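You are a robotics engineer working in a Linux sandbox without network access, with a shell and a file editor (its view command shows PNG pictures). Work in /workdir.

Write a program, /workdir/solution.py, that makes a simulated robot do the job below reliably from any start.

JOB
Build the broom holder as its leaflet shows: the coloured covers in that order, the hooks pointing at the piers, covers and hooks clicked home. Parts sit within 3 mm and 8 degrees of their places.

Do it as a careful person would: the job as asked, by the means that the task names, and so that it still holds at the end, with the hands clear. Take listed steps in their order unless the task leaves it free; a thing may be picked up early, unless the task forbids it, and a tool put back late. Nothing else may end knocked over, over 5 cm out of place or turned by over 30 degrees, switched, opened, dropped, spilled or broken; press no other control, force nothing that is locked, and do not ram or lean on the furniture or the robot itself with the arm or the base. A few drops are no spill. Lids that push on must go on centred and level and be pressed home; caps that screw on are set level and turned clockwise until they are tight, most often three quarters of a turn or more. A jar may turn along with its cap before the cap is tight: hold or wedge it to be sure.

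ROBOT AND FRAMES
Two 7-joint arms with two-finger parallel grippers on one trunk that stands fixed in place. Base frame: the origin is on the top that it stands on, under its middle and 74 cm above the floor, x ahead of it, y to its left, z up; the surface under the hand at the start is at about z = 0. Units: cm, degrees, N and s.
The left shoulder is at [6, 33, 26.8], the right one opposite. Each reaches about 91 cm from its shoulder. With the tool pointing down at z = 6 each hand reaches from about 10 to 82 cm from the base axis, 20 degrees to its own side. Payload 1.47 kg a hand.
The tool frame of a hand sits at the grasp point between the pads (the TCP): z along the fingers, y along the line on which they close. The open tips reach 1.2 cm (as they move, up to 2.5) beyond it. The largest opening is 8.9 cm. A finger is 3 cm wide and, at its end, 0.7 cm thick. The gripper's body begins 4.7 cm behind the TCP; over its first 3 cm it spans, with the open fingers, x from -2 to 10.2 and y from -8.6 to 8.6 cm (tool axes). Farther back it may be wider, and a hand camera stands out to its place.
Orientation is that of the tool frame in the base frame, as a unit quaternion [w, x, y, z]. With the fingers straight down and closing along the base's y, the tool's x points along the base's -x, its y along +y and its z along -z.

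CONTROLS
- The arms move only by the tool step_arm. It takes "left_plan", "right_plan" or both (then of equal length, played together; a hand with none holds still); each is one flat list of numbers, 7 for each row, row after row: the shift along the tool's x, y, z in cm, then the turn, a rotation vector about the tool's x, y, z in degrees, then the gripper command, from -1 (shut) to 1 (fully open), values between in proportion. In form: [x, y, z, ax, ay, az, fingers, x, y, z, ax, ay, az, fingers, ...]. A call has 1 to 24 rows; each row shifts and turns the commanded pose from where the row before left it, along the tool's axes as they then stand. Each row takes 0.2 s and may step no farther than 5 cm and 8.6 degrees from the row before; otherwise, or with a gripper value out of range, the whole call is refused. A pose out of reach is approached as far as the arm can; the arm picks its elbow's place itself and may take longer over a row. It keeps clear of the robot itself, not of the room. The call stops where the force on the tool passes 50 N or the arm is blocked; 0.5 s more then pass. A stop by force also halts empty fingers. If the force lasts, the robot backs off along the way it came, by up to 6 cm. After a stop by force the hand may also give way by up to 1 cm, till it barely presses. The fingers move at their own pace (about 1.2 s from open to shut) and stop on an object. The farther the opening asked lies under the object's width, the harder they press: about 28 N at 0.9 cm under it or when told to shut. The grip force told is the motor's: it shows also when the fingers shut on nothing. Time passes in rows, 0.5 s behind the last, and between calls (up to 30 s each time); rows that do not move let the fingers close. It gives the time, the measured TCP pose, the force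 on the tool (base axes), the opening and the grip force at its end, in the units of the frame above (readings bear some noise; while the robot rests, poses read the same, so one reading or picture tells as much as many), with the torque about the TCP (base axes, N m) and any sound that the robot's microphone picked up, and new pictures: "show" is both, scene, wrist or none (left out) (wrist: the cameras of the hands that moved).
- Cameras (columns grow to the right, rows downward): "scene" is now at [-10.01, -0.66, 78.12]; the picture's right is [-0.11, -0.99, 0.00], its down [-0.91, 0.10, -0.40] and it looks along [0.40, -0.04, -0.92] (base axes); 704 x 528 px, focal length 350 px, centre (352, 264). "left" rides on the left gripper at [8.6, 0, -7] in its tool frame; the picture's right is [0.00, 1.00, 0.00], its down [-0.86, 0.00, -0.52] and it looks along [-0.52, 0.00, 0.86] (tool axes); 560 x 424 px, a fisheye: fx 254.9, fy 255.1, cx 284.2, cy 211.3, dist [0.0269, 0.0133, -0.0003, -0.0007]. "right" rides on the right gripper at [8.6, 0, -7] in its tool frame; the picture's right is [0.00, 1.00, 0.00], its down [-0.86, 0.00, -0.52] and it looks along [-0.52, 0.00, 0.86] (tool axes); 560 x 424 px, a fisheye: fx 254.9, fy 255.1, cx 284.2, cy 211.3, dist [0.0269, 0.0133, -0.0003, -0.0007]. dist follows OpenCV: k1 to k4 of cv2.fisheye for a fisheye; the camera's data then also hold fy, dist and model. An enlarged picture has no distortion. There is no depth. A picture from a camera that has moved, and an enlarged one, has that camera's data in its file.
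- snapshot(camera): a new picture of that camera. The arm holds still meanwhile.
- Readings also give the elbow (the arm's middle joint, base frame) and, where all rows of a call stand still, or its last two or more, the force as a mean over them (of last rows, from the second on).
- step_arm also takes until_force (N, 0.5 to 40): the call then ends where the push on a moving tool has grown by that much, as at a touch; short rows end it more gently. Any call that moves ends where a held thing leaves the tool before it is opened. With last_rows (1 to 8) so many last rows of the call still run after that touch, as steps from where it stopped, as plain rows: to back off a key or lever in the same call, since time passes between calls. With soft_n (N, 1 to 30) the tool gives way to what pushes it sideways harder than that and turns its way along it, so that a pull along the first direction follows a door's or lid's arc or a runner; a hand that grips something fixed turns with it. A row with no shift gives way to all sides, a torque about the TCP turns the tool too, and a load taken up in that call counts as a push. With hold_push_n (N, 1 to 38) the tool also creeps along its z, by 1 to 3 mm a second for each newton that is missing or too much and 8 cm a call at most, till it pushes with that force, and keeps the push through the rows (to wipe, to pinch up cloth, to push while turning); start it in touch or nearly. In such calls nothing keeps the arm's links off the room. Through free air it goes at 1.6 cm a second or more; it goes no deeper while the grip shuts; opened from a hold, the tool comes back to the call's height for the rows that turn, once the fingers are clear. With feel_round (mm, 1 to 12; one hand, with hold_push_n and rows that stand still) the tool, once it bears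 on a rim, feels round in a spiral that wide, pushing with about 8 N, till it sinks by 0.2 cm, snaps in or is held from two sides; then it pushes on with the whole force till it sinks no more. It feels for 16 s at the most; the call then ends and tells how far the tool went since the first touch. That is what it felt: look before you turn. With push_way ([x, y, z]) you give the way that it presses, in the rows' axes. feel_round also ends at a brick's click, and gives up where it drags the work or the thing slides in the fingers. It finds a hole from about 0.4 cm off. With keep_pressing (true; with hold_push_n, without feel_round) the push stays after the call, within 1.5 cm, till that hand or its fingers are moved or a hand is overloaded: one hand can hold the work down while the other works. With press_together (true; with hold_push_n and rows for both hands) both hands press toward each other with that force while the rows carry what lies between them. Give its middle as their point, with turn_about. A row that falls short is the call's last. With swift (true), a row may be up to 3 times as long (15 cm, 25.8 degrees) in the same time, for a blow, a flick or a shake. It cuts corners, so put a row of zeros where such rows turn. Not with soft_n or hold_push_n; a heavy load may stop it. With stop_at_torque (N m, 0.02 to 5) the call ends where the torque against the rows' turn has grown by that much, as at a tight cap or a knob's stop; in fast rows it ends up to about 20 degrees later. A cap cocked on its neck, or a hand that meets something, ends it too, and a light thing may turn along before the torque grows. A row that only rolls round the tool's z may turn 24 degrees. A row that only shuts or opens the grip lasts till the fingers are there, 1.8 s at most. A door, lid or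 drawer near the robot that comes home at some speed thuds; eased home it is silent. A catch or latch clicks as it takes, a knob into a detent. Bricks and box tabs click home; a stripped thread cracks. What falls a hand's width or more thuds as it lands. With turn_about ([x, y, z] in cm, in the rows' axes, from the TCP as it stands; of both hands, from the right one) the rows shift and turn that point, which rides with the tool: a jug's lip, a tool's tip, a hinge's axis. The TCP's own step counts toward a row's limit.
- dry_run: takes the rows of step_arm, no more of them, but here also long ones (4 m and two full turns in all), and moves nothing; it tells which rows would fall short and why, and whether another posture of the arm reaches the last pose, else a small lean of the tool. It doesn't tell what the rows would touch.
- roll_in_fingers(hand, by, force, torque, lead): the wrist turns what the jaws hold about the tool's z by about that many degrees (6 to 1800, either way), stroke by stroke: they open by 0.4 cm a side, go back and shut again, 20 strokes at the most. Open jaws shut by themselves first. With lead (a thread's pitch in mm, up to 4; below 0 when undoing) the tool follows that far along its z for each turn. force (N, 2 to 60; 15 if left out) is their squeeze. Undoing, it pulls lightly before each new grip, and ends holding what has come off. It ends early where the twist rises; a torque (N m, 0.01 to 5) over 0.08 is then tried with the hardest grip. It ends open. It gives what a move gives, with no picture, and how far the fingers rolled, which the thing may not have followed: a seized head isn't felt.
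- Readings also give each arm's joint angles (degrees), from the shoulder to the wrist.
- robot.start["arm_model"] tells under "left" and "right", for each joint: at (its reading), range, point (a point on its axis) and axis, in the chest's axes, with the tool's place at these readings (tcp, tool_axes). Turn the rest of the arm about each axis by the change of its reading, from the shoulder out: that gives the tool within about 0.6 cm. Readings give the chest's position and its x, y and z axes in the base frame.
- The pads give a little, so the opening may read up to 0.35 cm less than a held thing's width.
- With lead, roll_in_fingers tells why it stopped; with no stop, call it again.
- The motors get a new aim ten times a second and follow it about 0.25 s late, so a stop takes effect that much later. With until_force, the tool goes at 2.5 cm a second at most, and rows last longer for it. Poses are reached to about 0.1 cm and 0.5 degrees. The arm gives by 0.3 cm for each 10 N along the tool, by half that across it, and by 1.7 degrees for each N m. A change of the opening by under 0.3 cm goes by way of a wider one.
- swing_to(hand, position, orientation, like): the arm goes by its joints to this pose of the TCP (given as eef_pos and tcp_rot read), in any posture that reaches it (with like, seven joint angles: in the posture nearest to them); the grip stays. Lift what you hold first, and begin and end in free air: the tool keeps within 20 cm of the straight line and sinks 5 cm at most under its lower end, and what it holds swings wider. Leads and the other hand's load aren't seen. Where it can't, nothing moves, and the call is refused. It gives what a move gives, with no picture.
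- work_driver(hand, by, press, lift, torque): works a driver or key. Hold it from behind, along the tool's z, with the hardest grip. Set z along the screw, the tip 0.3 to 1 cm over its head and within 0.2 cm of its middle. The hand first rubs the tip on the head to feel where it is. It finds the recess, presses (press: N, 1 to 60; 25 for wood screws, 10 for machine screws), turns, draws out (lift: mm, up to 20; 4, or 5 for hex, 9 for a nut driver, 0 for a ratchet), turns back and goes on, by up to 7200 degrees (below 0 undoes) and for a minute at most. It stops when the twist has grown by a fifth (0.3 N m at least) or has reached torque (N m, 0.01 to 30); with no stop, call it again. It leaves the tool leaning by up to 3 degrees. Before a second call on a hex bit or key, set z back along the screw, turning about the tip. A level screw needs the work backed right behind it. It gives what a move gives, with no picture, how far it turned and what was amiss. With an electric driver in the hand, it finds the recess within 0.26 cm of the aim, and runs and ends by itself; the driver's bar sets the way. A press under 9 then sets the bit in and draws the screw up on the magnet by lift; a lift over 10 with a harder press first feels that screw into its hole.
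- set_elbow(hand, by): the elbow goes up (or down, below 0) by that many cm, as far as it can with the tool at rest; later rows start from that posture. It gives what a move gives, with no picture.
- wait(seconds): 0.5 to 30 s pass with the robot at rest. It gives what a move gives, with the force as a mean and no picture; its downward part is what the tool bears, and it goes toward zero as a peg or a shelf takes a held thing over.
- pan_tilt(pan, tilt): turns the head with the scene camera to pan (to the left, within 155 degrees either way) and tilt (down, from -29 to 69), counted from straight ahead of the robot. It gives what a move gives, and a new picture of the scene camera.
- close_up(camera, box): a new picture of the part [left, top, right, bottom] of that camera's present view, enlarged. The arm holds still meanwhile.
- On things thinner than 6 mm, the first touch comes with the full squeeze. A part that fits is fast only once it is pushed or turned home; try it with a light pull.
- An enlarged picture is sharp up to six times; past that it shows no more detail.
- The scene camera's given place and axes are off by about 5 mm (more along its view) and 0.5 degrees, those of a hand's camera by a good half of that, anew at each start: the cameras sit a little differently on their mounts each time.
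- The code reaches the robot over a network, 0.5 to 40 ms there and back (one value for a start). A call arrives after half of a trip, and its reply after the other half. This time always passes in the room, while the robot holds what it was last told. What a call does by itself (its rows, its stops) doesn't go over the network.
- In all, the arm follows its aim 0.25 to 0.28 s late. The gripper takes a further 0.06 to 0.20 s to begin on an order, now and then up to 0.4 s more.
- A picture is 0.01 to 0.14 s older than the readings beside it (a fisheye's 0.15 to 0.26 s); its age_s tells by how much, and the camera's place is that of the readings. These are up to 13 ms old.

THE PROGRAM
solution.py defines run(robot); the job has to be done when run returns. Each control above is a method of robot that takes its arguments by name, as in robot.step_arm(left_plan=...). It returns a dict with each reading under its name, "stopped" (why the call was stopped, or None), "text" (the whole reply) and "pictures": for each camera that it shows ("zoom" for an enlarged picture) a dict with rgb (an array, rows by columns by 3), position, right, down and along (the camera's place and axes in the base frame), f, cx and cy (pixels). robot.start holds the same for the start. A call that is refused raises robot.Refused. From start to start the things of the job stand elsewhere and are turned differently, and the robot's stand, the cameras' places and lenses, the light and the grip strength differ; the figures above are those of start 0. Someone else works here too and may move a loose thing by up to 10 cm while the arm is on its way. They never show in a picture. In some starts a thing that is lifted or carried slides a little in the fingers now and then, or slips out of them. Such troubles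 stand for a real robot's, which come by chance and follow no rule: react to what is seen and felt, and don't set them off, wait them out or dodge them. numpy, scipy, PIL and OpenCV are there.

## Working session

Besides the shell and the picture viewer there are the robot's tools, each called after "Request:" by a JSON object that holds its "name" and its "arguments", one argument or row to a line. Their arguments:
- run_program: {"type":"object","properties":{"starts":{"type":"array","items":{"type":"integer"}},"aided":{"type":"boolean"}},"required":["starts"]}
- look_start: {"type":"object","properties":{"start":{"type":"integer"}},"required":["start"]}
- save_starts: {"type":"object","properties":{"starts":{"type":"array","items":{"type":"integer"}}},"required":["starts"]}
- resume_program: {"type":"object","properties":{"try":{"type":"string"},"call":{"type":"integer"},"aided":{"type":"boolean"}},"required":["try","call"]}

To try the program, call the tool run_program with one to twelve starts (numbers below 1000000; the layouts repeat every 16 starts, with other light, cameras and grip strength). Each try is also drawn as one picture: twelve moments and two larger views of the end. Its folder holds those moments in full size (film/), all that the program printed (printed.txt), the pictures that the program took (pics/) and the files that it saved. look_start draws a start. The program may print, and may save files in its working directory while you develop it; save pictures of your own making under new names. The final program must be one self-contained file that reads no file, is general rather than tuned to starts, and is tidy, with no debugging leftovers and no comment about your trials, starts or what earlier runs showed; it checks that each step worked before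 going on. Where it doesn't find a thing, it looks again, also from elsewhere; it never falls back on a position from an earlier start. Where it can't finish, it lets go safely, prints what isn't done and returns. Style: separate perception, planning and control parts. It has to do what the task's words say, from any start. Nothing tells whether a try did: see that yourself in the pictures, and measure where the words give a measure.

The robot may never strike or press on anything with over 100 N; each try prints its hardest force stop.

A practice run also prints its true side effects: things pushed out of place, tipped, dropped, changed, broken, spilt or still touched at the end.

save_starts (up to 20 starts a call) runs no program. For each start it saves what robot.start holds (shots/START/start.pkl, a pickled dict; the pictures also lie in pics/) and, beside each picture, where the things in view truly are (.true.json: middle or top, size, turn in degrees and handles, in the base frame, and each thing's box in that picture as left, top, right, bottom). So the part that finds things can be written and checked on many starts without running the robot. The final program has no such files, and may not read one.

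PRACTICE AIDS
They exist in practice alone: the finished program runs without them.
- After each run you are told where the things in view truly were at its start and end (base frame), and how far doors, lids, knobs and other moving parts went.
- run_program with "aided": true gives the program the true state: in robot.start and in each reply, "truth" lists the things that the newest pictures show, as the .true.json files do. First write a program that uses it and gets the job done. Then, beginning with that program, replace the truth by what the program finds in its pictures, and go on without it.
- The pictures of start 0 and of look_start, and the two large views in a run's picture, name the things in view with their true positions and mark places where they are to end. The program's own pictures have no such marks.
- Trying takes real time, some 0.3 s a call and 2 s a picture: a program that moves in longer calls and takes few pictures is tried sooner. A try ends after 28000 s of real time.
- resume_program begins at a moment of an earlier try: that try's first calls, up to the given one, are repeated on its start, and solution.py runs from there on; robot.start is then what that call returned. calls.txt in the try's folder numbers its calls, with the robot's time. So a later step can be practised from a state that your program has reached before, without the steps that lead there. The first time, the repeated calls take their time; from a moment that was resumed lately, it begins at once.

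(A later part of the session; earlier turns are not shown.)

```bash
cd /workdir && cat src/c_edges.py
```

```text
# --------------------------------------------------------------------------
# Perception 1: pictures, and fitting the edges of a known shape to them
# --------------------------------------------------------------------------

class Lens:
    """A pinhole or fisheye lens; points are in the camera's own frame."""

    def __init__(self, picture):
        self.f = np.array([picture['f'], picture.get('fy', picture['f'])])
        self.centre = np.array([picture['cx'], picture['cy']]) - 0.5
        self.bend = np.append(np.asarray(picture['dist'])[3::-1], 1.0) if picture.get('model') == 'fisheye' else None

    def project(self, points):
        if self.bend is None:
            return self.f * points[..., :2] / np.maximum(points[..., 2:], 1e-3) + self.centre
        aside = np.linalg.norm(points[..., :2], axis=-1, keepdims=True) + 1e-9
        angle = np.minimum(np.arctan2(aside, points[..., 2:]), 1.6)
        return self.f * angle * np.polyval(self.bend, angle ** 2) * points[..., :2] / aside + self.centre

    def rays(self, pixels):
        flat = (pixels - self.centre) / self.f
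        if self.bend is not None:
            angle = radius = np.linalg.norm(flat, axis=-1, keepdims=True) + 1e-9
            for _ in range(6):
                angle = radius / np.polyval(self.bend, angle ** 2)
            flat = flat * np.tan(np.minimum(angle, 1.5)) / radius
        return np.concatenate([flat, np.ones_like(flat[..., :1])], -1)


class HandCamera:
    """What is known of a hand's camera: its pose on the tool, and the hue that it sees on the table."""

    def __init__(self, picture, tool):
        along = unit(np.array(picture['along']))
        down = unit(np.cross(along, picture['right']))
        self.mount = self.given = inverse(tool) @ frame(np.cross(down, along), down, along, picture['position'])
        self.lens, self.size = Lens(picture), np.array(picture['rgb'].shape[1::-1])
        self.table_hue = np.zeros(2)


class View:
    """A hand camera's picture, with the tool pose that it was taken from and the solids that screen it."""

    def __init__(self, picture, tool, source, screens=()):
        self.image = cv2.GaussianBlur(picture['rgb'].astype(np.float32), (0, 0), 0.8)
        self.lens = Lens(picture)
        self.size = np.array(self.image.shape[1::-1])
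        self.tool, self.source, self.screens = tool, source, list(screens)

    @property
    def camera(self):
        return self.tool @ self.source.mount

    def project(self, points):
        return self.lens.project(carry(inverse(self.camera), points))

    def rays(self, pixels):
        """Directions (base axes) through the pixels, each one cm long along the camera's axis."""
        return self.lens.rays(pixels) @ self.camera[:3, :3].T

    def scale(self, point):
        """Pixels per cm at this point."""
        local = carry(inverse(self.camera), point)
        return self.lens.f[0] / max(local[2] if self.lens.bend is None else np.linalg.norm(local), 1.0)

    def inside(self, pixels, margin=0.0):
        framed = ((pixels >= margin) & (pixels <= self.size - 1 - margin)).all(-1)
        if self.lens.bend is None:
            return framed
        return framed & (np.linalg.norm((pixels - self.lens.centre) / self.lens.f, axis=-1) < 1.08)

    def hidden(self, solids, pixels, depth=np.inf):
        origin, rays = self.camera[:3, 3], self.rays(pixels)
        hit = np.zeros(len(pixels), bool)
        for solid in solids:
            hit |= solid.meets(origin, rays, depth)
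        return hit


def lookup(image, pixels):
    """Bilinear samples of an image at an array of pixels with two leading axes."""
    return cv2.remap(image, pixels.astype(np.float32), None, cv2.INTER_LINEAR, borderMode=cv2.BORDER_REPLICATE)


def trace(view, T, corners, spacing):
    """Points along the outline of convex corners as the view sees it, with outward normals."""
    flat = view.project(carry(T, corners))
    a = cv2.convexHull(flat.astype(np.float32), returnPoints=False)[:, 0]
    b = np.roll(a, -1)
    length = np.linalg.norm(flat[b] - flat[a], axis=1) + 1e-9
    end = np.cumsum(length)
    count = int(np.clip(end[-1] / spacing, 8, 160))
    s = (np.arange(count) + 0.5) * end[-1] / count
    k = np.searchsorted(end, s)
    points = corners[b[k]] + ((end[k] - s) / length[k])[:, None] * (corners[a[k]] - corners[b[k]])
    along = (flat[b[k]] - flat[a[k]]) / length[k, None]
    return points, np.column_stack([along[:, 1], -along[:, 0]])


def expected_edges(view, shape, T, others=(), spacing=5.0):
    """The shape's edges that the view should show: points (shape frame), normals and contrasts."""
    own, camera = placed(shape.solids, T), view.camera
    front = list(others) + view.screens
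    found = [(np.zeros((0, 3)), np.zeros((0, 2)), np.zeros(0))]
    outlines = [] if shape.contrast is None else [(s.corners, None, shape.contrast) for s in shape.solids]
    for corners, facing, contrast in outlines + shape.marks:
        if facing is not None and unit(camera[:3, 3] - carry(T, corners.mean(0))) @ T[:3, :3] @ facing < 0.25:
            continue
        points, normals = trace(view, T, corners, spacing)
        found.append((points, normals, np.full(len(points), contrast + (10 if facing is None else 0))))
    points, normals, contrast = (np.concatenate(column) for column in zip(*found))
    rim = contrast > 5
    world = carry(T, points)
    pixels, depth = view.project(world), carry(inverse(camera), world)[:, 2]
    keep = view.inside(pixels, 4) & (depth > 1)
    keep &= ~view.hidden(own, pixels + 2.5 * normals * rim[:, None], np.where(rim, np.inf, depth - 0.25))
    keep &= ~view.hidden(front, pixels + 2.5 * normals, depth - 0.25)
    return points[keep], normals[keep], (contrast - 10 * rim)[keep]


def edge_strength(view, pixels, normals, contrast):
    """How sharply the colour changes across edges, for rows of pixels with one column for each edge.

    A contrast of 1 asks for a darker inside, -1 for a lighter one, 0 for any change.
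    """
    inner, outer = (lookup(view.image, pixels + side * normals) for side in (-1.2, 1.2))
    change = (outer - inner) / np.sqrt(0.5 * (outer + inner).mean(-1, keepdims=True) + 10) / 8
    light = change.mean(-1)
    hue = np.linalg.norm(change - light[..., None], axis=-1)
    signed = light * contrast
    return np.where(contrast == 0, np.abs(light), np.maximum(signed, -0.3 * signed)) + hue


class Sighting:
    """The edges that one view shows within some reach (cm) of where a shape's edges are expected."""

    FAINT = 0.035

    def __init__(self, view, shape, T, reach, others=()):
        self.view = view
        self.points, self.normals, contrast = expected_edges(view, shape, T, others)
        self.scale = view.scale(T[:3, 3])
        self.target = view.project(carry(T, self.points))
        self.strength = np.zeros(len(self.points))
        if not len(self.points):
            return
        span = int(np.clip(reach * self.scale, 3, 60))
        steps = np.arange(-span - 1.0, span + 2)
        s = edge_strength(view, self.target + steps[:, None, None] * self.normals, self.normals, contrast).T
        left, middle, right = s[:, :-2], s[:, 1:-1], s[:, 2:]
        merit = np.sqrt(middle) * ((middle >= left) & (middle >= right)) * (1 - 0.5 * (steps[1:-1] / span) ** 2)
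        best = np.arange(len(s)), merit.argmax(1)
        fine = 0.5 * (right[best] - left[best]) / np.maximum(2 * middle[best] - left[best] - right[best], 1e-6)
        self.target = self.target + (steps[1:-1][best[1]] + np.clip(fine, -0.5, 0.5))[:, None] * self.normals
        self.strength = np.where(merit[best] > 0, middle[best], 0)

    def errors(self, T):
        """Edge errors (cm), their weights, the points and the errors' slopes by the points."""
        world = carry(T, self.points)
        probes = world + 0.01 * np.vstack([np.zeros(3), np.eye(3)])[:, None]
        error = ((self.view.project(probes) - self.target) * self.normals).sum(-1) / self.scale
        weight = np.clip(self.strength / self.FAINT - 0.7, 0, 2) / 2
        return error[0], weight, world, (error[1:] - error[0]).T / 0.01

    def agreement(self, T):
        """For each expected edge point, how well (0 to 1) the picture bears it out."""
        error, weight, _, _ = self.errors(T)
        return np.minimum(2 * weight, 1) * np.exp(-0.5 * (error / (0.025 + 0.6 / self.scale)) ** 2)


def level_doubt(sideways, upward, yaw):
    return [sideways, sideways, upward, 0.02, 0.02, yaw]


def pose_slopes(world, slope, origin):
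    return np.hstack([slope, np.radians(np.cross(world - origin, slope))])


def fit_shape(views, shape, T, doubt, reaches=(0.4, 0.2, 0.1, 0.06), others=()):
    """The pose near T whose edges best match the views, and the share of its edges that were seen.

    doubt gives how far T may be off, along and about the base axes, or a full 6 x 6 stiffness.
    """
    stiffness = np.diag(1 / np.square(doubt)) if np.ndim(doubt) == 1 else doubt
    guess = T
    for reach in reaches:
        sightings = [Sighting(view, shape, T, reach, others) for view in views]
        for _ in range(4):
            H, g = stiffness.copy(), stiffness @ difference(T, guess)
            for sighting in sightings:
                error, weight, world, slope = sighting.errors(T)
                J = pose_slopes(world, slope, T[:3, 3])
                weight = weight / (1 + (error / (0.3 * reach)) ** 2) ** 2 / (0.05 + 0.5 * reach) ** 2
                H += J.T @ (weight[:, None] * J)
                g += J.T @ (weight * error)
            T = nudge(T, -np.linalg.solve(H, g))
    seen = np.concatenate([sighting.agreement(T) for sighting in sightings])
    return T, seen.sum() / max(len(seen), 25)


def edges_shown(views, shape, T, offsets, play, others=(), spacing=8.0):
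    """For each view, and T shifted by each of the offsets: the strengths of the shape's edges, give or take some play."""
    for view in views:
        points, normals, contrast = expected_edges(view, shape, T, others, spacing)
        if len(points):
            pixels, aside = view.project(carry(T, points) + offsets[:, None]), play * view.scale(T[:3, 3])
            yield np.max([edge_strength(view, pixels + side * normals, normals, contrast) for side in (-aside, 0, aside)], 0)


def grid(radius, count):
    return np.mgrid[-radius:radius:count * 1j, -radius:radius:count * 1j, :1].reshape(3, -1).T


def slid(views, shape, T, radius, others=()):
    """T shifted sideways, within a radius, to where the views show most of the shape's edges."""
    offsets = grid(radius, 21)
    score = -1e-3 * np.linalg.norm(offsets, axis=1)
    for strength in edges_shown(views, shape, T, offsets, 0.03 * radius, others):
        score += np.minimum(strength, 0.2).sum(1)
    return shift(*offsets[score.argmax()]) @ T


def calibrate(views, shapes, poses, starts=None):
    """Fit the pose of the views' camera on its hand together with the poses of shapes that stand on the table.

    starts gives, for each view, where that view alone shows the shapes.  Gives their poses and the share of edges seen.
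    """
    source, count = views[0].source, len(shapes)
    stiffness = np.diag(1 / np.square([0.3] * 3 + [0.4] * 3 + level_doubt(5, 0.001, 10) * count))
    priors = [source.given] + [shift(0, 0, -T[2, 3]) @ T for T in poses]
    for stage, reach in enumerate((0.4, 0.25, 0.12, 0.06, 0.06)):
        rough = starts and not stage
        sightings = [(k, Sighting(view, shapes[k], starts[n][k] if rough else poses[k], reach))
                     for n, view in enumerate(views) for k in range(count)]
        for tolerance in (2.0, 1.0, 0.5, 0.25, 0.12) if rough else (0.3 * reach,) * 4:
            H = stiffness.copy()
            g = stiffness @ np.concatenate([difference(T, prior) for T, prior in zip([source.mount, *poses], priors)])
            for k, sighting in sightings:
                error, weight, world, slope = sighting.errors(poses[k])
                axes, eye = sighting.view.tool[:3, :3], sighting.view.camera[:3, 3]
                J = np.zeros((len(error), count + 1, 6))
                J[:, 0] = (-pose_slopes(world, slope, eye).reshape(-1, 3) @ axes).reshape(-1, 6)
                J[:, k + 1] = pose_slopes(world, slope, poses[k][:3, 3])
                J = J.reshape(len(error), len(H))
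                weight = weight / (1 + (error / tolerance) ** 2) ** 2 / (0.05 + 0.5 * reach) ** 2
                H += J.T @ (weight[:, None] * J)
                g += J.T @ (weight * error)
            steps = -np.linalg.solve(H, g).reshape(-1, 6)
            source.mount, *poses = (nudge(T, step) for T, step in zip([source.mount, *poses], steps))
    return poses, np.concatenate([sighting.agreement(poses[k]) for k, sighting in sightings]).mean()
```

```bash
cd /workdir && cat src/d_search.py src/e_world.py
```

```text
# --------------------------------------------------------------------------
# Perception 2: colours, and finding things in a top view made of many pictures
# --------------------------------------------------------------------------

def ramp(value, zero, one):
    return np.clip((value - zero) / (one - zero), 0, 1)


def log_colours(view):
    """Log brightness, redness and blueness of every pixel."""
    red, green, blue = np.log(view.image + 4).transpose(2, 0, 1)
    return np.dstack([green, red - green, blue - green])


def open_pixels(view, solids=()):
    """Which pixels show neither the hand nor one of these solids."""
    coarse = np.mgrid[2:view.size[1]:4, 2:view.size[0]:4][::-1].transpose(1, 2, 0)
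    pixels = coarse.reshape(-1, 2).astype(float)
    shut = view.hidden(view.screens + list(solids), pixels) | ~view.inside(pixels)
    shut = ndimage.binary_dilation(shut.reshape(coarse.shape[:2]), iterations=2)
    return cv2.resize((~shut).astype(np.float32), tuple(view.size), interpolation=cv2.INTER_NEAREST)


def learn_table_hue(views):
    """Set each camera's table hue from wide views, which mostly show the table."""
    for source in {view.source for view in views}:
        hues = [log_colours(view)[open_pixels(view) > 0][::7, 1:] for view in views if view.source is source]
        hues = np.vstack(hues)
        source.table_hue = np.median(hues, 0)
        for radius in (0.1, 0.05, 0.05):
            source.table_hue = np.median(hues[np.linalg.norm(hues - source.table_hue, axis=1) < radius], 0)


class Tints:
    """A picture's colours relative to the table's, and how much (0 to 1) each pixel looks like a material."""

    TRAY_LIGHT, TRAY_HUE = -0.3, np.array([-0.18, 0.27])

    def __init__(self, view, screens=()):
        self.view, self.open = view, open_pixels(view, screens)
        colours = log_colours(view)
        hue = colours[..., 1:] - view.source.table_hue
        light = colours[..., 0]
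        table, tray = ((np.linalg.norm(hue - h, axis=-1) < 0.06) & (self.open > 0) for h in (0, self.TRAY_HUE))
        levels = np.concatenate([light[table], light[tray] - self.TRAY_LIGHT, [np.median(light)]])
        self.light = (light - np.percentile(levels, 60)).astype(np.float32)
        self.red, self.blue = hue.astype(np.float32).transpose(2, 0, 1)

    def oddness(self):
        """How much each pixel differs from what is round it; steel has no colour of its own, but shows so."""
        view = self.view
        shrink = min(1.0, 10 * (view.camera[2, 3] + 1) / view.lens.f[0])
        small = cv2.resize(view.image, None, fx=shrink, fy=shrink, interpolation=cv2.INTER_AREA)
        change = np.abs(np.log((small + 4) / (cv2.medianBlur(small.round().astype(np.uint8), 23) + 4.0))).mean(-1)
        return cv2.resize(ndimage.grey_closing(change, 4), tuple(view.size)).astype(np.float32)

    def of(self, material):
        light, red, blue = self.light, self.red, self.blue
        cool, grey = blue - red, np.hypot(red + 0.06, blue - 0.14)
        factors = {
            'tray': lambda: (ramp(cool, 0.24, 0.36), ramp(cool, 0.85, 0.7), ramp(blue, 0.05, 0.15)),
            'white': lambda: (ramp(light + 2 * blue, 0.15, 0.35), ramp(cool, 0.3, 0.2), ramp(light, -0.3, -0.1)),
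            'wood': lambda: (ramp(red, 0.15, 0.3), ramp(blue, -0.05, -0.15), ramp(red + blue, -0.4, -0.2)),
            'black': lambda: (ramp(light + 4 * np.clip(grey, 0.02, 0.11), 0.02, -0.22), ramp(grey, 0.24, 0.14)),
            'dark': lambda: (ramp(light + 4 * np.clip(grey, 0.02, 0.16), 0.0, -0.4), ramp(cool + 0.2 * light, 0.32, 0.18),
                             ramp(red, 0.5, 0.3)),
            'steel': lambda: (ramp(self.oddness(), 0.03, 0.12),),
            'red': lambda: (ramp(red, 0.3, 0.55), ramp(red + blue, 0.3, 0.5)),
            'yellow': lambda: (ramp(blue, -0.25, -0.45), ramp(red, -0.15, 0), ramp(red + blue, -0.1, -0.3)),
            'green': lambda: (ramp(red, -0.2, -0.4), ramp(blue, 0.1, 0)),
            'blue': lambda: (ramp(blue, 0.36, 0.48), ramp(light, -1.2, -0.9))}
        return functools.reduce(np.multiply, factors[material]())


class TopView:
    """The table from above, put together from many views."""

    STEP = 0.25
    CORNER, SIZE = np.array([-4.0, -74.0]), (304, 592)

    def __init__(self, views, screens):
        self.views = views
        self.tints = [Tints(view, screens) for view in views]
        self.cells = self.CORNER + self.STEP * np.moveaxis(np.indices(self.SIZE), 0, -1)

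    def layers(self, z, *materials):
        """How much each cell at this height looks like each material; 0 where too few views show it."""
        points = np.dstack([self.cells, np.full(self.SIZE, z)]).astype(np.float32)
        total, weights = np.zeros((len(materials), *self.SIZE), np.float32), np.zeros(self.SIZE, np.float32)
        for tints in self.tints:
            pixels, ray = tints.view.project(points), points - tints.view.camera[:3, 3]
            steep = (ray[..., 2] ** 2 / (ray ** 2).sum(-1)) ** 2
            weight = lookup(tints.open, pixels) * tints.view.inside(pixels) * steep
            total += [weight * lookup(tints.of(material), pixels) for material in materials]
            weights += weight
        return total / np.maximum(weights, 0.25)

    def footprint(self, solids, margin=0.0):
        """The cells under these solids, or within a margin of them."""
        mask = np.zeros(self.SIZE, np.uint8)
        for solid in solids:
            corners = np.round((solid.corners[:, :2] - self.CORNER) / self.STEP).astype(np.int32)
            cv2.fillConvexPoly(mask, cv2.convexHull(corners[:, ::-1].copy()), 1)
        return cv2.distanceTransform(1 - mask, cv2.DIST_L2, 3) * self.STEP <= margin

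    def peaks(self, score, least, apart, most):
        """The cells of the highest scores, some cm apart."""
        score, found = score.copy(), []
        while len(found) < most and score.max() > least:
            found.append(np.unravel_index(score.argmax(), score.shape))
            score[np.linalg.norm(self.cells - self.cells[found[-1]], axis=-1) < apart] = -np.inf
        return found

    def rectangles(self, layer, half, border, yaws, most, least=0.3):
        """Level poses at which a rectangle is filled by the layer and the border round it is not."""
        reach = int(np.hypot(*np.add(half, border)) / self.STEP) + 1
        window = self.STEP * np.moveaxis(np.mgrid[-reach:reach + 1, -reach:reach + 1], 0, -1)
        scores = []
        for yaw in yaws:
            out = (np.abs(window @ turn(Z, yaw)[:2, :2]) - half).max(-1)
            inner, outer = out < 0, (out >= 0) & (out < border)
            scores.append(cv2.filter2D(layer, -1, inner / inner.sum() - outer / outer.sum()))
        best = np.argmax(scores, 0)
        return [shift(*self.cells[cell], 0) @ turn(Z, yaws[best[cell]])
                for cell in self.peaks(np.max(scores, 0), least, 1.6 * min(half), most)]


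def best_fit(views, shape, guesses, doubt, reaches, others=()):
    """The best of the fits from some guesses: its pose (None without guesses) and its share of edges seen."""
    fits = [fit_shape(views, shape, guess, doubt, reaches, others) for guess in guesses]
    return max(fits, key=lambda fit: fit[1], default=(None, 0.0))


def both_ways(poses):
    return [T @ turn(Z, angle) for T in poses for angle in (0, 180)]


def find_leaflet(top):
    strips = top.rectangles(top.layers(1.5, 'white')[0], (2.0, 21.0), 2.0, np.arange(-24, 25, 2), 3, 0.15)
    guesses = [T @ shift(-2.5, 0, 0) for T in strips]
    return best_fit(top.views, LEAFLET, guesses, level_doubt(3, 0.05, 5), (2.0, 1.0, 0.5, 0.3))[0]


def align_rail(views, T, radius, others=()):
    """The rail's pose near T, set by its outline and by its holes, and the share of the holes' edges seen."""
    doubt = level_doubt(1, 0.001, 3)
    T = fit_shape(views, RAIL, T, doubt, (0.6 * radius, 0.4), others)[0]
    T = fit_shape(views, RAIL, slid(views, RAIL_HOLES, T, radius, others), doubt, (0.4, 0.2, 0.1), others)[0]
    return T, fit_shape(views, RAIL_HOLES, T, doubt, (0.2,), others)[1]


def find_rail(top):
    """The rail's pose; each view has its own vote on which way round it lies."""
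    white, wood = top.layers(2.5, 'white', 'wood')
    guesses = both_ways(top.rectangles(np.maximum(white, wood), (19.5, 4.8), 1.5, np.arange(0, 180, 3), 2, 0.2))
    votes = [sum(align_rail([view], T, 2.0)[1] for view in top.views) for T in guesses]
    return align_rail(top.views, guesses[np.argmax(votes)], 2.0)[0] if guesses else None


def find_trays(top):
    """The poses of the axles' tray and of the hooks' tray, or None."""
    guesses = top.rectangles(top.layers(1.2, 'tray')[0], TRAY_HALF, 1.5, np.arange(0, 180, 3), 2)
    if len(guesses) < 2:
        return None
    fits = [[best_fit(top.views, shape, both_ways([guess]), level_doubt(1, 0.005, 3), (0.8, 0.5, 0.3, 0.2))
             for guess in guesses] for shape in TRAYS]
    k = int(fits[1][1][1] + fits[0][0][1] < fits[1][0][1] + fits[0][1][1])
    return fits[0][k][0], fits[1][1 - k][0]


def read_leaflet(views, leaflet):
    """The covers' colours from left to right in the leaflet's plan view, or None."""
    step = 0.1
    cells = np.mgrid[27:41.5:step, 1.5:8:step, :1][..., 0].transpose(1, 2, 0)
    points = carry(leaflet @ SHEET, cells)
    total, weights = np.zeros((len(COLOURS), *cells.shape[:2])), np.zeros(cells.shape[:2])
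    for view in views:
        tints, pixels = Tints(view), view.project(points)
        weight = lookup(tints.open, pixels) * view.inside(pixels) * view.scale(points.mean((0, 1))) ** 4
        total += [weight * lookup(tints.of(colour), pixels) for colour in COLOURS]
        weights += weight
    maps = ndimage.gaussian_filter(total / np.maximum(weights, 1), (0, 0.3 / step, 0.3 / step))
    spots = np.array([cells[np.unravel_index(layer.argmax(), layer.shape)][:2] for layer in maps])
    order = np.argsort(spots[:, 0])
    in_a_row = np.ptp(spots[:, 1]) < 1.0 and np.diff(spots[order, 0]).min() > 1.2
    return [COLOURS[k] for k in order] if in_a_row and maps.max((1, 2)).min() > 0.25 else None


def find_cloths(top, free):
    """Flat hulls round the coloured patches that are too large to be covers."""
    coloured = (top.layers(1.0, 'yellow', 'green', 'red').max(0) > 0.5) & free
    labels, count = ndimage.label(ndimage.binary_opening(coloured, iterations=2))
    patches = [top.cells[labels == k + 1] for k in range(count)]
    return [Solid([[*cell, z] for cell in patch[ConvexHull(patch).vertices] for z in (0, 2.5)])
            for patch in patches if len(patch) * top.STEP ** 2 > 50]


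def long_streaks(layer, length):
    """The part of a layer that runs on straight for this many cells."""
    streaks = np.zeros_like(layer)
    for angle in np.radians(np.arange(0, 180, 6)):
        reach = np.round(length / 2 * np.array([np.cos(angle), np.sin(angle)])).astype(int)
        line = np.zeros((length + 1, length + 1), np.uint8)
        cv2.line(line, tuple((length // 2 - reach).tolist()), tuple((length // 2 + reach).tolist()), 1)
        streaks = np.maximum(streaks, cv2.morphologyEx(layer, cv2.MORPH_OPEN, line))
    return streaks


def find_spots(top, material, free, most):
    """Points at which something small of a material may be, the likeliest first."""
    heights = np.array([0.9, 1.6, 2.6, 3.6])
    layers = np.array([ndimage.gaussian_filter(top.layers(z, material)[0], 0.45 / top.STEP) for z in heights])
    score = (layers.max(0) + layers.mean(0)) / 2
    score -= long_streaks(score, 40)
    score *= free & (score == ndimage.maximum_filter(score, 5))
    return [np.append(top.cells[cell], np.average(heights, weights=layers[:, cell[0], cell[1]] ** 2))
            for cell in top.peaks(score, 0.18, 2.6, most)]


class Volume:
    """How much the space round a point looks like a material from all views at once."""

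    STEP, SIZE = 0.15, np.array([64, 64, 64])

    def __init__(self, views, material, point, others):
        self.corner = np.append(point[:2] - self.STEP * self.SIZE[:2] / 2, max(point[2] - 5, -0.3))
        self.points = self.corner + self.STEP * np.moveaxis(np.indices(self.SIZE), 0, -1)
        flat = self.points.reshape(self.SIZE[0], -1, 3)
        total, weights = np.zeros((2, *flat.shape[:2]))
        for view in views:
            tints, pixels = Tints(view), view.project(flat)
            weight = lookup(tints.open, pixels) * view.inside(pixels)
            total += weight * np.log(0.15 + 0.85 * lookup(cv2.blur(tints.of(material), (3, 3)), pixels))
            weights += weight
        values = np.exp(total / np.maximum(weights, 1)) * (weights > 1.5)
        self.values = values.reshape(self.SIZE).astype(np.float32)
        self.put(others, 0.35)
        self.values[self.points[..., 2] < -0.1] = -1

    def put(self, solids, value):
        self.values[Obstacles(solids).clearance(self.points, 0.1, table=False) < 0] = value

    def fill(self, axes, places, points):
        """The mean value at some points, for each of the axes (3 x 3) with each of its places."""
        world = (points @ axes.transpose(0, 2, 1))[:, None] + (places - self.corner)[..., None, :]
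        i, j, k = np.moveaxis(np.clip(np.rint(world / self.STEP).astype(np.int32), 0, self.SIZE - 1), -1, 0)
        return self.values[i, j, k].mean(-1)

    def poses(self, kind, most):
        """Some distinct poses in which a part fills the volume best, with how well they do."""
        core, body = core_and_body(kind.shape)
        lattice, values = self.points[8:-8:2, 8:-8:2, ::2].reshape(-1, 3), self.values[8:-8:2, 8:-8:2, ::2].ravel()
        places = lattice[np.argsort(-values)[:min(400, max((values > 0.6).sum(), 20))]]
        axes = distinct_turns(kind)
        coarse = np.vstack([self.fill(some, places[None], body[::len(body) // 32]) for some in np.array_split(axes, 12)])
        random, found = np.random.default_rng(0), []
        for k in np.argsort(-coarse.max(1))[:30]:
            R, place = axes[k], places[coarse[k].argmax()]
            for scale in (1, 1, 0.7, 0.5, 0.35, 0.25):
                spread = scale * random.normal(size=(80, 6)) * (np.arange(80) > 0)[:, None]
                Rs, moved = Rotation.from_rotvec(0.12 * spread[:, 3:]).as_matrix() @ R, place + 0.13 * spread[:, :3]
                fills = self.fill(Rs, moved[:, None], body)[:, 0]
                R, place = Rs[fills.argmax()], moved[fills.argmax()]
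            found.append((fills.max(), frame(*R.T, place) @ shift(*-core)))
        return distinct(kind, found, most)


def misfit(kind, A, B):
    """How far apart the middles of two poses of a part are, and by what angle they differ at the least."""
    traces = np.einsum('sij,ij->s', A[:3, :3] @ kind.symmetries[:, :3, :3], B[:3, :3])
    angle = np.degrees(np.arccos(np.clip((traces.max() - 1) / 2, -1, 1)))
    if len(kind.symmetries) > 4:
        angle = np.degrees(np.arccos(min(abs(A[:3, 2] @ B[:3, 2]), 1)))
    return np.linalg.norm(carry(A, kind.shape.middle) - carry(B, kind.shape.middle)), angle


def alike(kind, A, B, distance, angle):
    return (np.array(misfit(kind, A, B)) < (distance, angle)).all()


def distinct(kind, scored, most):
    """The best of some scored poses of a part, without those that are like a better one."""
    best = []
    for score, T in sorted(scored, key=lambda item: -item[0]):
        if len(best) < most and all(not alike(kind, T, other, 0.5, 20) for _, other in best):
            best.append((score, T))
    return best


@functools.lru_cache(maxsize=None)
def core_and_body(shape):
    """A point deep in the shape, and points just under its surface, counted from that point."""
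    points = [p + 0.1 * unit(solid.corners.mean(0) - p) for solid in shape.solids for p in [skin(solid, 0.5)]]
    core = shape.middle * Z
    return core, np.vstack(points) - core


@functools.lru_cache(maxsize=None)
def distinct_turns(kind):
    """Turns that come within about 15 degrees of every way in which the part can lie."""
    tips = [turn(Z, yaw) @ turn(X, tilt) for tilt in range(0, 181, 18)
            for yaw in np.arange(0, 360, 360 / max(round(20 * np.sin(np.radians(tilt))), 1))
            if tilt <= 90 or len(kind.symmetries) == 1]
    spins = range(0, 720 // max(len(kind.symmetries), 2), 20)
    return np.array([(tip @ turn(Z, spin))[:3, :3] for tip in tips for spin in spins])


FREE_DOUBT = [0.5, 0.5, 0.5, 12, 12, 12]


def axle_guesses(views, point, others, most=8):
    """Poses near a point in which an axle, standing or lying level, would have the edges that the views show."""
    around, offsets, found = Obstacles(others), grid(4.0, 55), []
    rests = [UPRIGHT] + [turn(Z, yaw) @ shift(0, 2.45, 0.4) @ turn(X, 90) for yaw in range(0, 180, 7)]
    for floor, rest in itertools.product((0.0, TRAY_FLOOR, PLATE_Z), rests):
        T = shift(*point[:2], floor) @ rest
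        axis = carry(T, np.outer([0.3, 1.4, 2.45, 3.5, 4.6], Z)) + offsets[:, None]
        free = around.clearance(axis, 1.0).min(1) > 0.25
        free &= around.clearance(axis[:, 2] * [1, 1, 0] + Z * (floor - 0.1), 1.0) < 0
        if free.any():
            shown = edges_shown(views, AXLE, T, offsets[free], 0.05, spacing=22.0)
            score = sum(np.log(np.minimum(strength, 0.07).mean(1) + 0.01) for strength in shown) + np.zeros(free.sum())
            found += [(score[k], shift(*offsets[free][k]) @ T) for k in np.argsort(-score)[:6]]
    return [T for _, T in distinct(AXLES, found, most)]


def likeliest_pose(views, volume, kind, point, others):
    """The pose in which a part explains the views best, with its merit: from about 1 up, the part is there."""
    core, body = core_and_body(kind.shape)

    def judged(guess):
        T, share = fit_shape(views, kind.shape, guess, FREE_DOUBT, (0.3, 0.2, 0.1, 0.06), others)
        fill = volume.fill(T[None, :3, :3], carry(T, core)[None, None], body)[0, 0]
        free = Obstacles(others).clearance(carry(T, core + body), 1.0).min()
        may_be_in_hole = abs(T[2, 2]) > 0.97 and carry(T, kind.shape.corners)[:, 2].min() > -0.15
        return share + 0.5 * fill - max(-free - 0.15, 0) * (not may_be_in_hole) - 0.3 * max(free - 0.3, 0), T

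    guesses = [T for fill, T in volume.poses(kind, 5) if fill > 0.55]
    fits = [judged(T) for T in guesses + (axle_guesses(views, point, others) if kind is AXLES else [])]
    merit, T = max(fits, key=lambda fit: fit[0], default=(0, None))
    if merit > 0.65:
        variants = [turn(Z, angle) for angle in (-90, -55, -25, 25, 55, 90, 180) if kind is HOOKS]
        variants += [shift(0, 0, along) for along in (-1.0, -0.5, 0.5, 1.0) if kind is AXLES]
        fits += [judged(T @ variant) for variant in variants]
    return max(fits, key=lambda fit: fit[0], default=(0, None))


def find_parts(views, kinds, material, point, others):
    """Yield the kind and pose of each part that lies in any way near a point, from views from several sides."""
    volume = Volume(views, material, point, others)
    while True:
        fits = [(*likeliest_pose(views, volume, kind, point, others), kind) for kind in kinds]
        merit, T, kind = max(fits, key=lambda fit: fit[0])
        if merit < (1.0 if kind is AXLES else 0.93):
            return
        yield kind, T
        others = others + placed(kind.shape.solids, T)
        volume.put([Solid(carry(T, kind.shape.middle + 1.15 * (kind.shape.corners - kind.shape.middle)))], 0)


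def jaw_stiffness(tool, T, sideways, downward, angle):
    """How well a held part's pose is known: the jaws fix it, but for a slide along their faces and a turn between them."""
    x, y, z = tool[:3, :3].T
    swing = np.radians(np.cross(y, T[:3, 3] - carry(tool, (0, 0, 1.5))))
    modes = np.array([[*x * sideways, 0, 0, 0], [*z * sideways, 0, 0, 0], [*(y * y[2] - Z) * downward, 0, 0, 0],
                      [*swing * angle, *y * angle]])
    return np.linalg.inv(modes.T @ modes + np.diag(np.square([0.03] * 3 + [0.7] * 3)))


def shank_to_end(view, T):
    """The pose of a held axle, moved along itself till its free end is at the first edge on its smooth shank."""
    outward, middle = T[:3, 2] * np.sign(T[:3, 2] @ view.tool[:3, 2]), carry(T, AXLE.middle)
    points, normals, contrast = expected_edges(view, AXLE, T, spacing=3.0)
    end = (np.abs(normals[:, 1]) > 0.8) & ((carry(T, points) - middle) @ outward > 0)
    if end.sum() < 4 or angle_between(outward, middle - view.camera[:3, 3]) < 18:
        return T
    slides = np.arange(-1.0, 2.2, 0.02)
    pixels = view.project(carry(T, points[end]) + slides[:, None, None] * outward)
    edges = np.median(edge_strength(view, pixels, normals[end], contrast[end]), 1) > 0.06
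    return shift(*outward * (slides[edges.argmax()] + 0.06)) @ T if edges.any() and not edges[0] else T


def find_load(view, kind, guess, touched_at=None):
    """The pose of a held part; touched_at is the height that a touch suggests for it.

    A slide shows only in the edges that run across the picture, so these alone are judged.
    """
    pivot = view.tool @ shift(0, 0, 1.5)

    def fit(drop, angle):
        start = shift(0, 0, -drop) @ pivot @ turn(Y, angle) @ inverse(pivot) @ guess
        if kind is AXLES:
            start, doubts, reaches = shank_to_end(view, start), (0.02, 0.08, 0.7), (0.08, 0.05)
        else:
            doubts, reaches = (0.12, 0.3, 4) if drop or angle else (0.04, 0.3, 3), (0.3, 0.15, 0.08, 0.05)
        T = fit_shape([view], kind.shape, start, jaw_stiffness(view.tool, start, *doubts), reaches)[0]
        sighting = Sighting(view, kind.shape, T, 0.05)
        across = sighting.normals[:, 1] ** 2 + 0.02
        merit = across @ sighting.agreement(T) / max(across.sum(), 5)
        if touched_at is not None:
            merit -= (1.5 if kind is AXLES else 0.3) * min(abs(T[2, 3] - touched_at), 0.5)
        return merit - 0.08 * bool(drop or angle) - 0.006 * abs(angle), T

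    merit, T = fit(0, 0)
    if touched_at is None and (kind is AXLES or merit > 0.7):
        return T
    drops, angles = ([0], np.arange(-24, 25, 1.5)) if kind is AXLES else (np.arange(-1, 5) * 0.4, np.arange(-3, 4) * 7.5)
    return max([(merit, T), *itertools.starmap(fit, itertools.product(drops, angles))], key=lambda fit: fit[0])[1]


# --------------------------------------------------------------------------
# Perception 3: what is known of the table
# --------------------------------------------------------------------------

@dataclass(eq=False)
class Part:
    """A loose part and its pose, or a fitted one and its pose in the rail's frame."""

    kind: Kind
    pose: np.ndarray
    colour: str = ''

    @property
    def name(self):
        return f'{self.colour} {self.kind.name}'.strip()

    @property
    def material(self):
        return self.colour or ('steel' if self.kind is AXLES else 'black')

    @property
    def middle(self):
        return carry(self.pose, self.kind.shape.middle)

    @property
    def solids(self):
        return placed(self.kind.shape.solids, self.pose)


class World:
    """The poses of everything on the table."""

    def __init__(self, fixtures):
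        self.fixtures = fixtures
        self.leaflet = self.rail = self.order = None
        self.trays, self.cloths, self.loose, self.fitted = [], [], [], []

    def seats_for(self, kind, colour=''):
        """The empty seats for such a part, in the rail's frame."""
        taken = [part.pose for part in self.fitted if part.kind is kind]
        return [seat for k, seat in enumerate(kind.seats)
                if (not colour or self.order[k] == colour) and all(gap(seat, T)[0] > 2 for T in taken)]

    def lacking(self, kind, colour=''):
        """How many more such parts are needed than are known."""
        return len(self.seats_for(kind, colour)) - sum(part.kind is kind and part.colour == colour for part in self.loose)

    def sought(self, material):
        """The kinds of this material of which parts are lacking."""
        return [kind for kind in MATERIALS[material][1] if self.lacking(kind, material * (kind is COVERS)) > 0]

    def add(self, part):
        """Note a part, unless it is not needed or is known already; one that sits in a seat counts as fitted."""
        known = self.lying() + placed([s for other in self.fitted if other.kind is part.kind for s in other.solids], self.rail)
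        if self.lacking(part.kind, part.colour) <= 0 or any(solid.clearance(part.middle) < 0.3 for solid in known):
            return
        seats = [seat for seat in self.seats_for(part.kind, part.colour) if alike(part.kind, part.pose, self.rail @ seat, 0.25, 6)]
        if seats:
            self.fitted.append(Part(part.kind, seats[0], part.colour))
        else:
            self.loose.append(part)

    def tall_things(self):
        if self.leaflet is None:
            return self.fixtures + [Solid([[x, y, z] for x, z in ((42, 0), (57, 26), (90, 26), (90, 0)) for y in (-90, 90)])]
        return self.fixtures + placed(LEAFLET.solids + [WALL], self.leaflet)

    def on_rail(self, without=None):
        return placed([solid for part in self.fitted if part is not without for solid in part.solids], self.rail)

    def lying(self, without=None):
        return [solid for part in self.loose if part is not without for solid in part.solids]

    def furnishings(self):
        return [solid for shape, T in zip((RAIL, *TRAYS), (self.rail, *self.trays)) for solid in placed(shape.solids, T)]

    def solids(self, without=None):
        """Everything hard whose shape is known."""
        return self.tall_things() + self.furnishings() + self.on_rail(without) + self.lying(without)

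    def near(self, point, radius, without=None):
        """The solids that come within a radius of a point."""
        return [solid for solid in self.solids(without) if solid.clearance(point) < radius]

    def floor(self, point):
        """The height of the rail's plate, of the tray's floor or of the table under a point."""
        levels = [(self.rail, PLATE_HALF, PLATE_Z)] + [(T, TRAY_HALF, TRAY_FLOOR) for T in self.trays]
        return next((z for T, half, z in levels if (np.abs(carry(inverse(T), point)[:2]) < half).all()), 0.0)

    def open_table(self, top):
        """The cells of a top view on which no known part and nothing tall is."""
        return ~top.footprint(self.tall_things() + self.on_rail(), 0.5) & ~top.footprint(self.lying(), 1.2)

    def hiding_places(self, top, material):
        """Points round which a lacking part of this material may be, the likeliest first."""
        free = self.open_table(top)
        if material != 'steel':
            return find_spots(top, material, free, 10)
        busy = [solid for solid in self.furnishings() if solid.corners[:, 2].max() > TRAY_RIM + 0.1] + self.cloths
        along_rail = list(carry(self.rail, [(x, 0, 4.5) for x in range(-18, 19, 6)]))
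        along_rack = list(carry(self.trays[0], [(RACK_X, y, 2.5) for y in (-4.4, 4.4)]))
        return find_spots(top, material, free & ~top.footprint(busy, 1.0), 4) + along_rack + along_rail

    def take_stock(self, top):
        """Find the cloths, the parts that still lie where they were, and those that stand as they are laid out."""
        before, self.loose = self.loose, []
        self.cloths = find_cloths(top, self.open_table(top) & ~top.footprint(self.furnishings()))
        for part in before:
            T, share = fit_shape(top.views, part.kind.shape, part.pose, level_doubt(0.1, 0.02, 2), (0.25, 0.15))
            if share > 0.4 and gap(T, part.pose)[0] < 0.3:
                self.add(part)
        self.add_level(top.views, AXLES, [self.trays[0] @ shift(RACK_X, y, 0) for y in RACK_AXLE_YS], 0.3)
        for colour, layer in zip(COLOURS, top.layers(1.2, *COLOURS)):
            guesses = top.rectangles(layer * self.open_table(top), (2.4, 1.9), 1.0, np.arange(0, 180, 10), 4, 0.2)
            self.add_level(top.views, COVERS, guesses, 1.0, colour)
        spots = find_spots(top, 'black', self.open_table(top), 16)
        self.add_level(top.views, ROLLERS, [shift(*spot[:2], 0) for spot in spots], 1.0)

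    def add_level(self, views, kind, guesses, radius, colour=''):
        """Note the parts that stand level within a radius of some guesses."""
        fits = []
        for guess in guesses:
            guess = slid(views, kind.shape, shift(0, 0, self.floor(guess[:3, 3])) @ guess, radius)
            fits.append(fit_shape(views, kind.shape, guess, level_doubt(radius, 0.01, 8), (0.5 * radius, 0.3, 0.2)))
        for T, share in sorted(fits, key=lambda fit: -fit[1]):
            if share > 0.48:
                self.add(Part(kind, T, colour))
```

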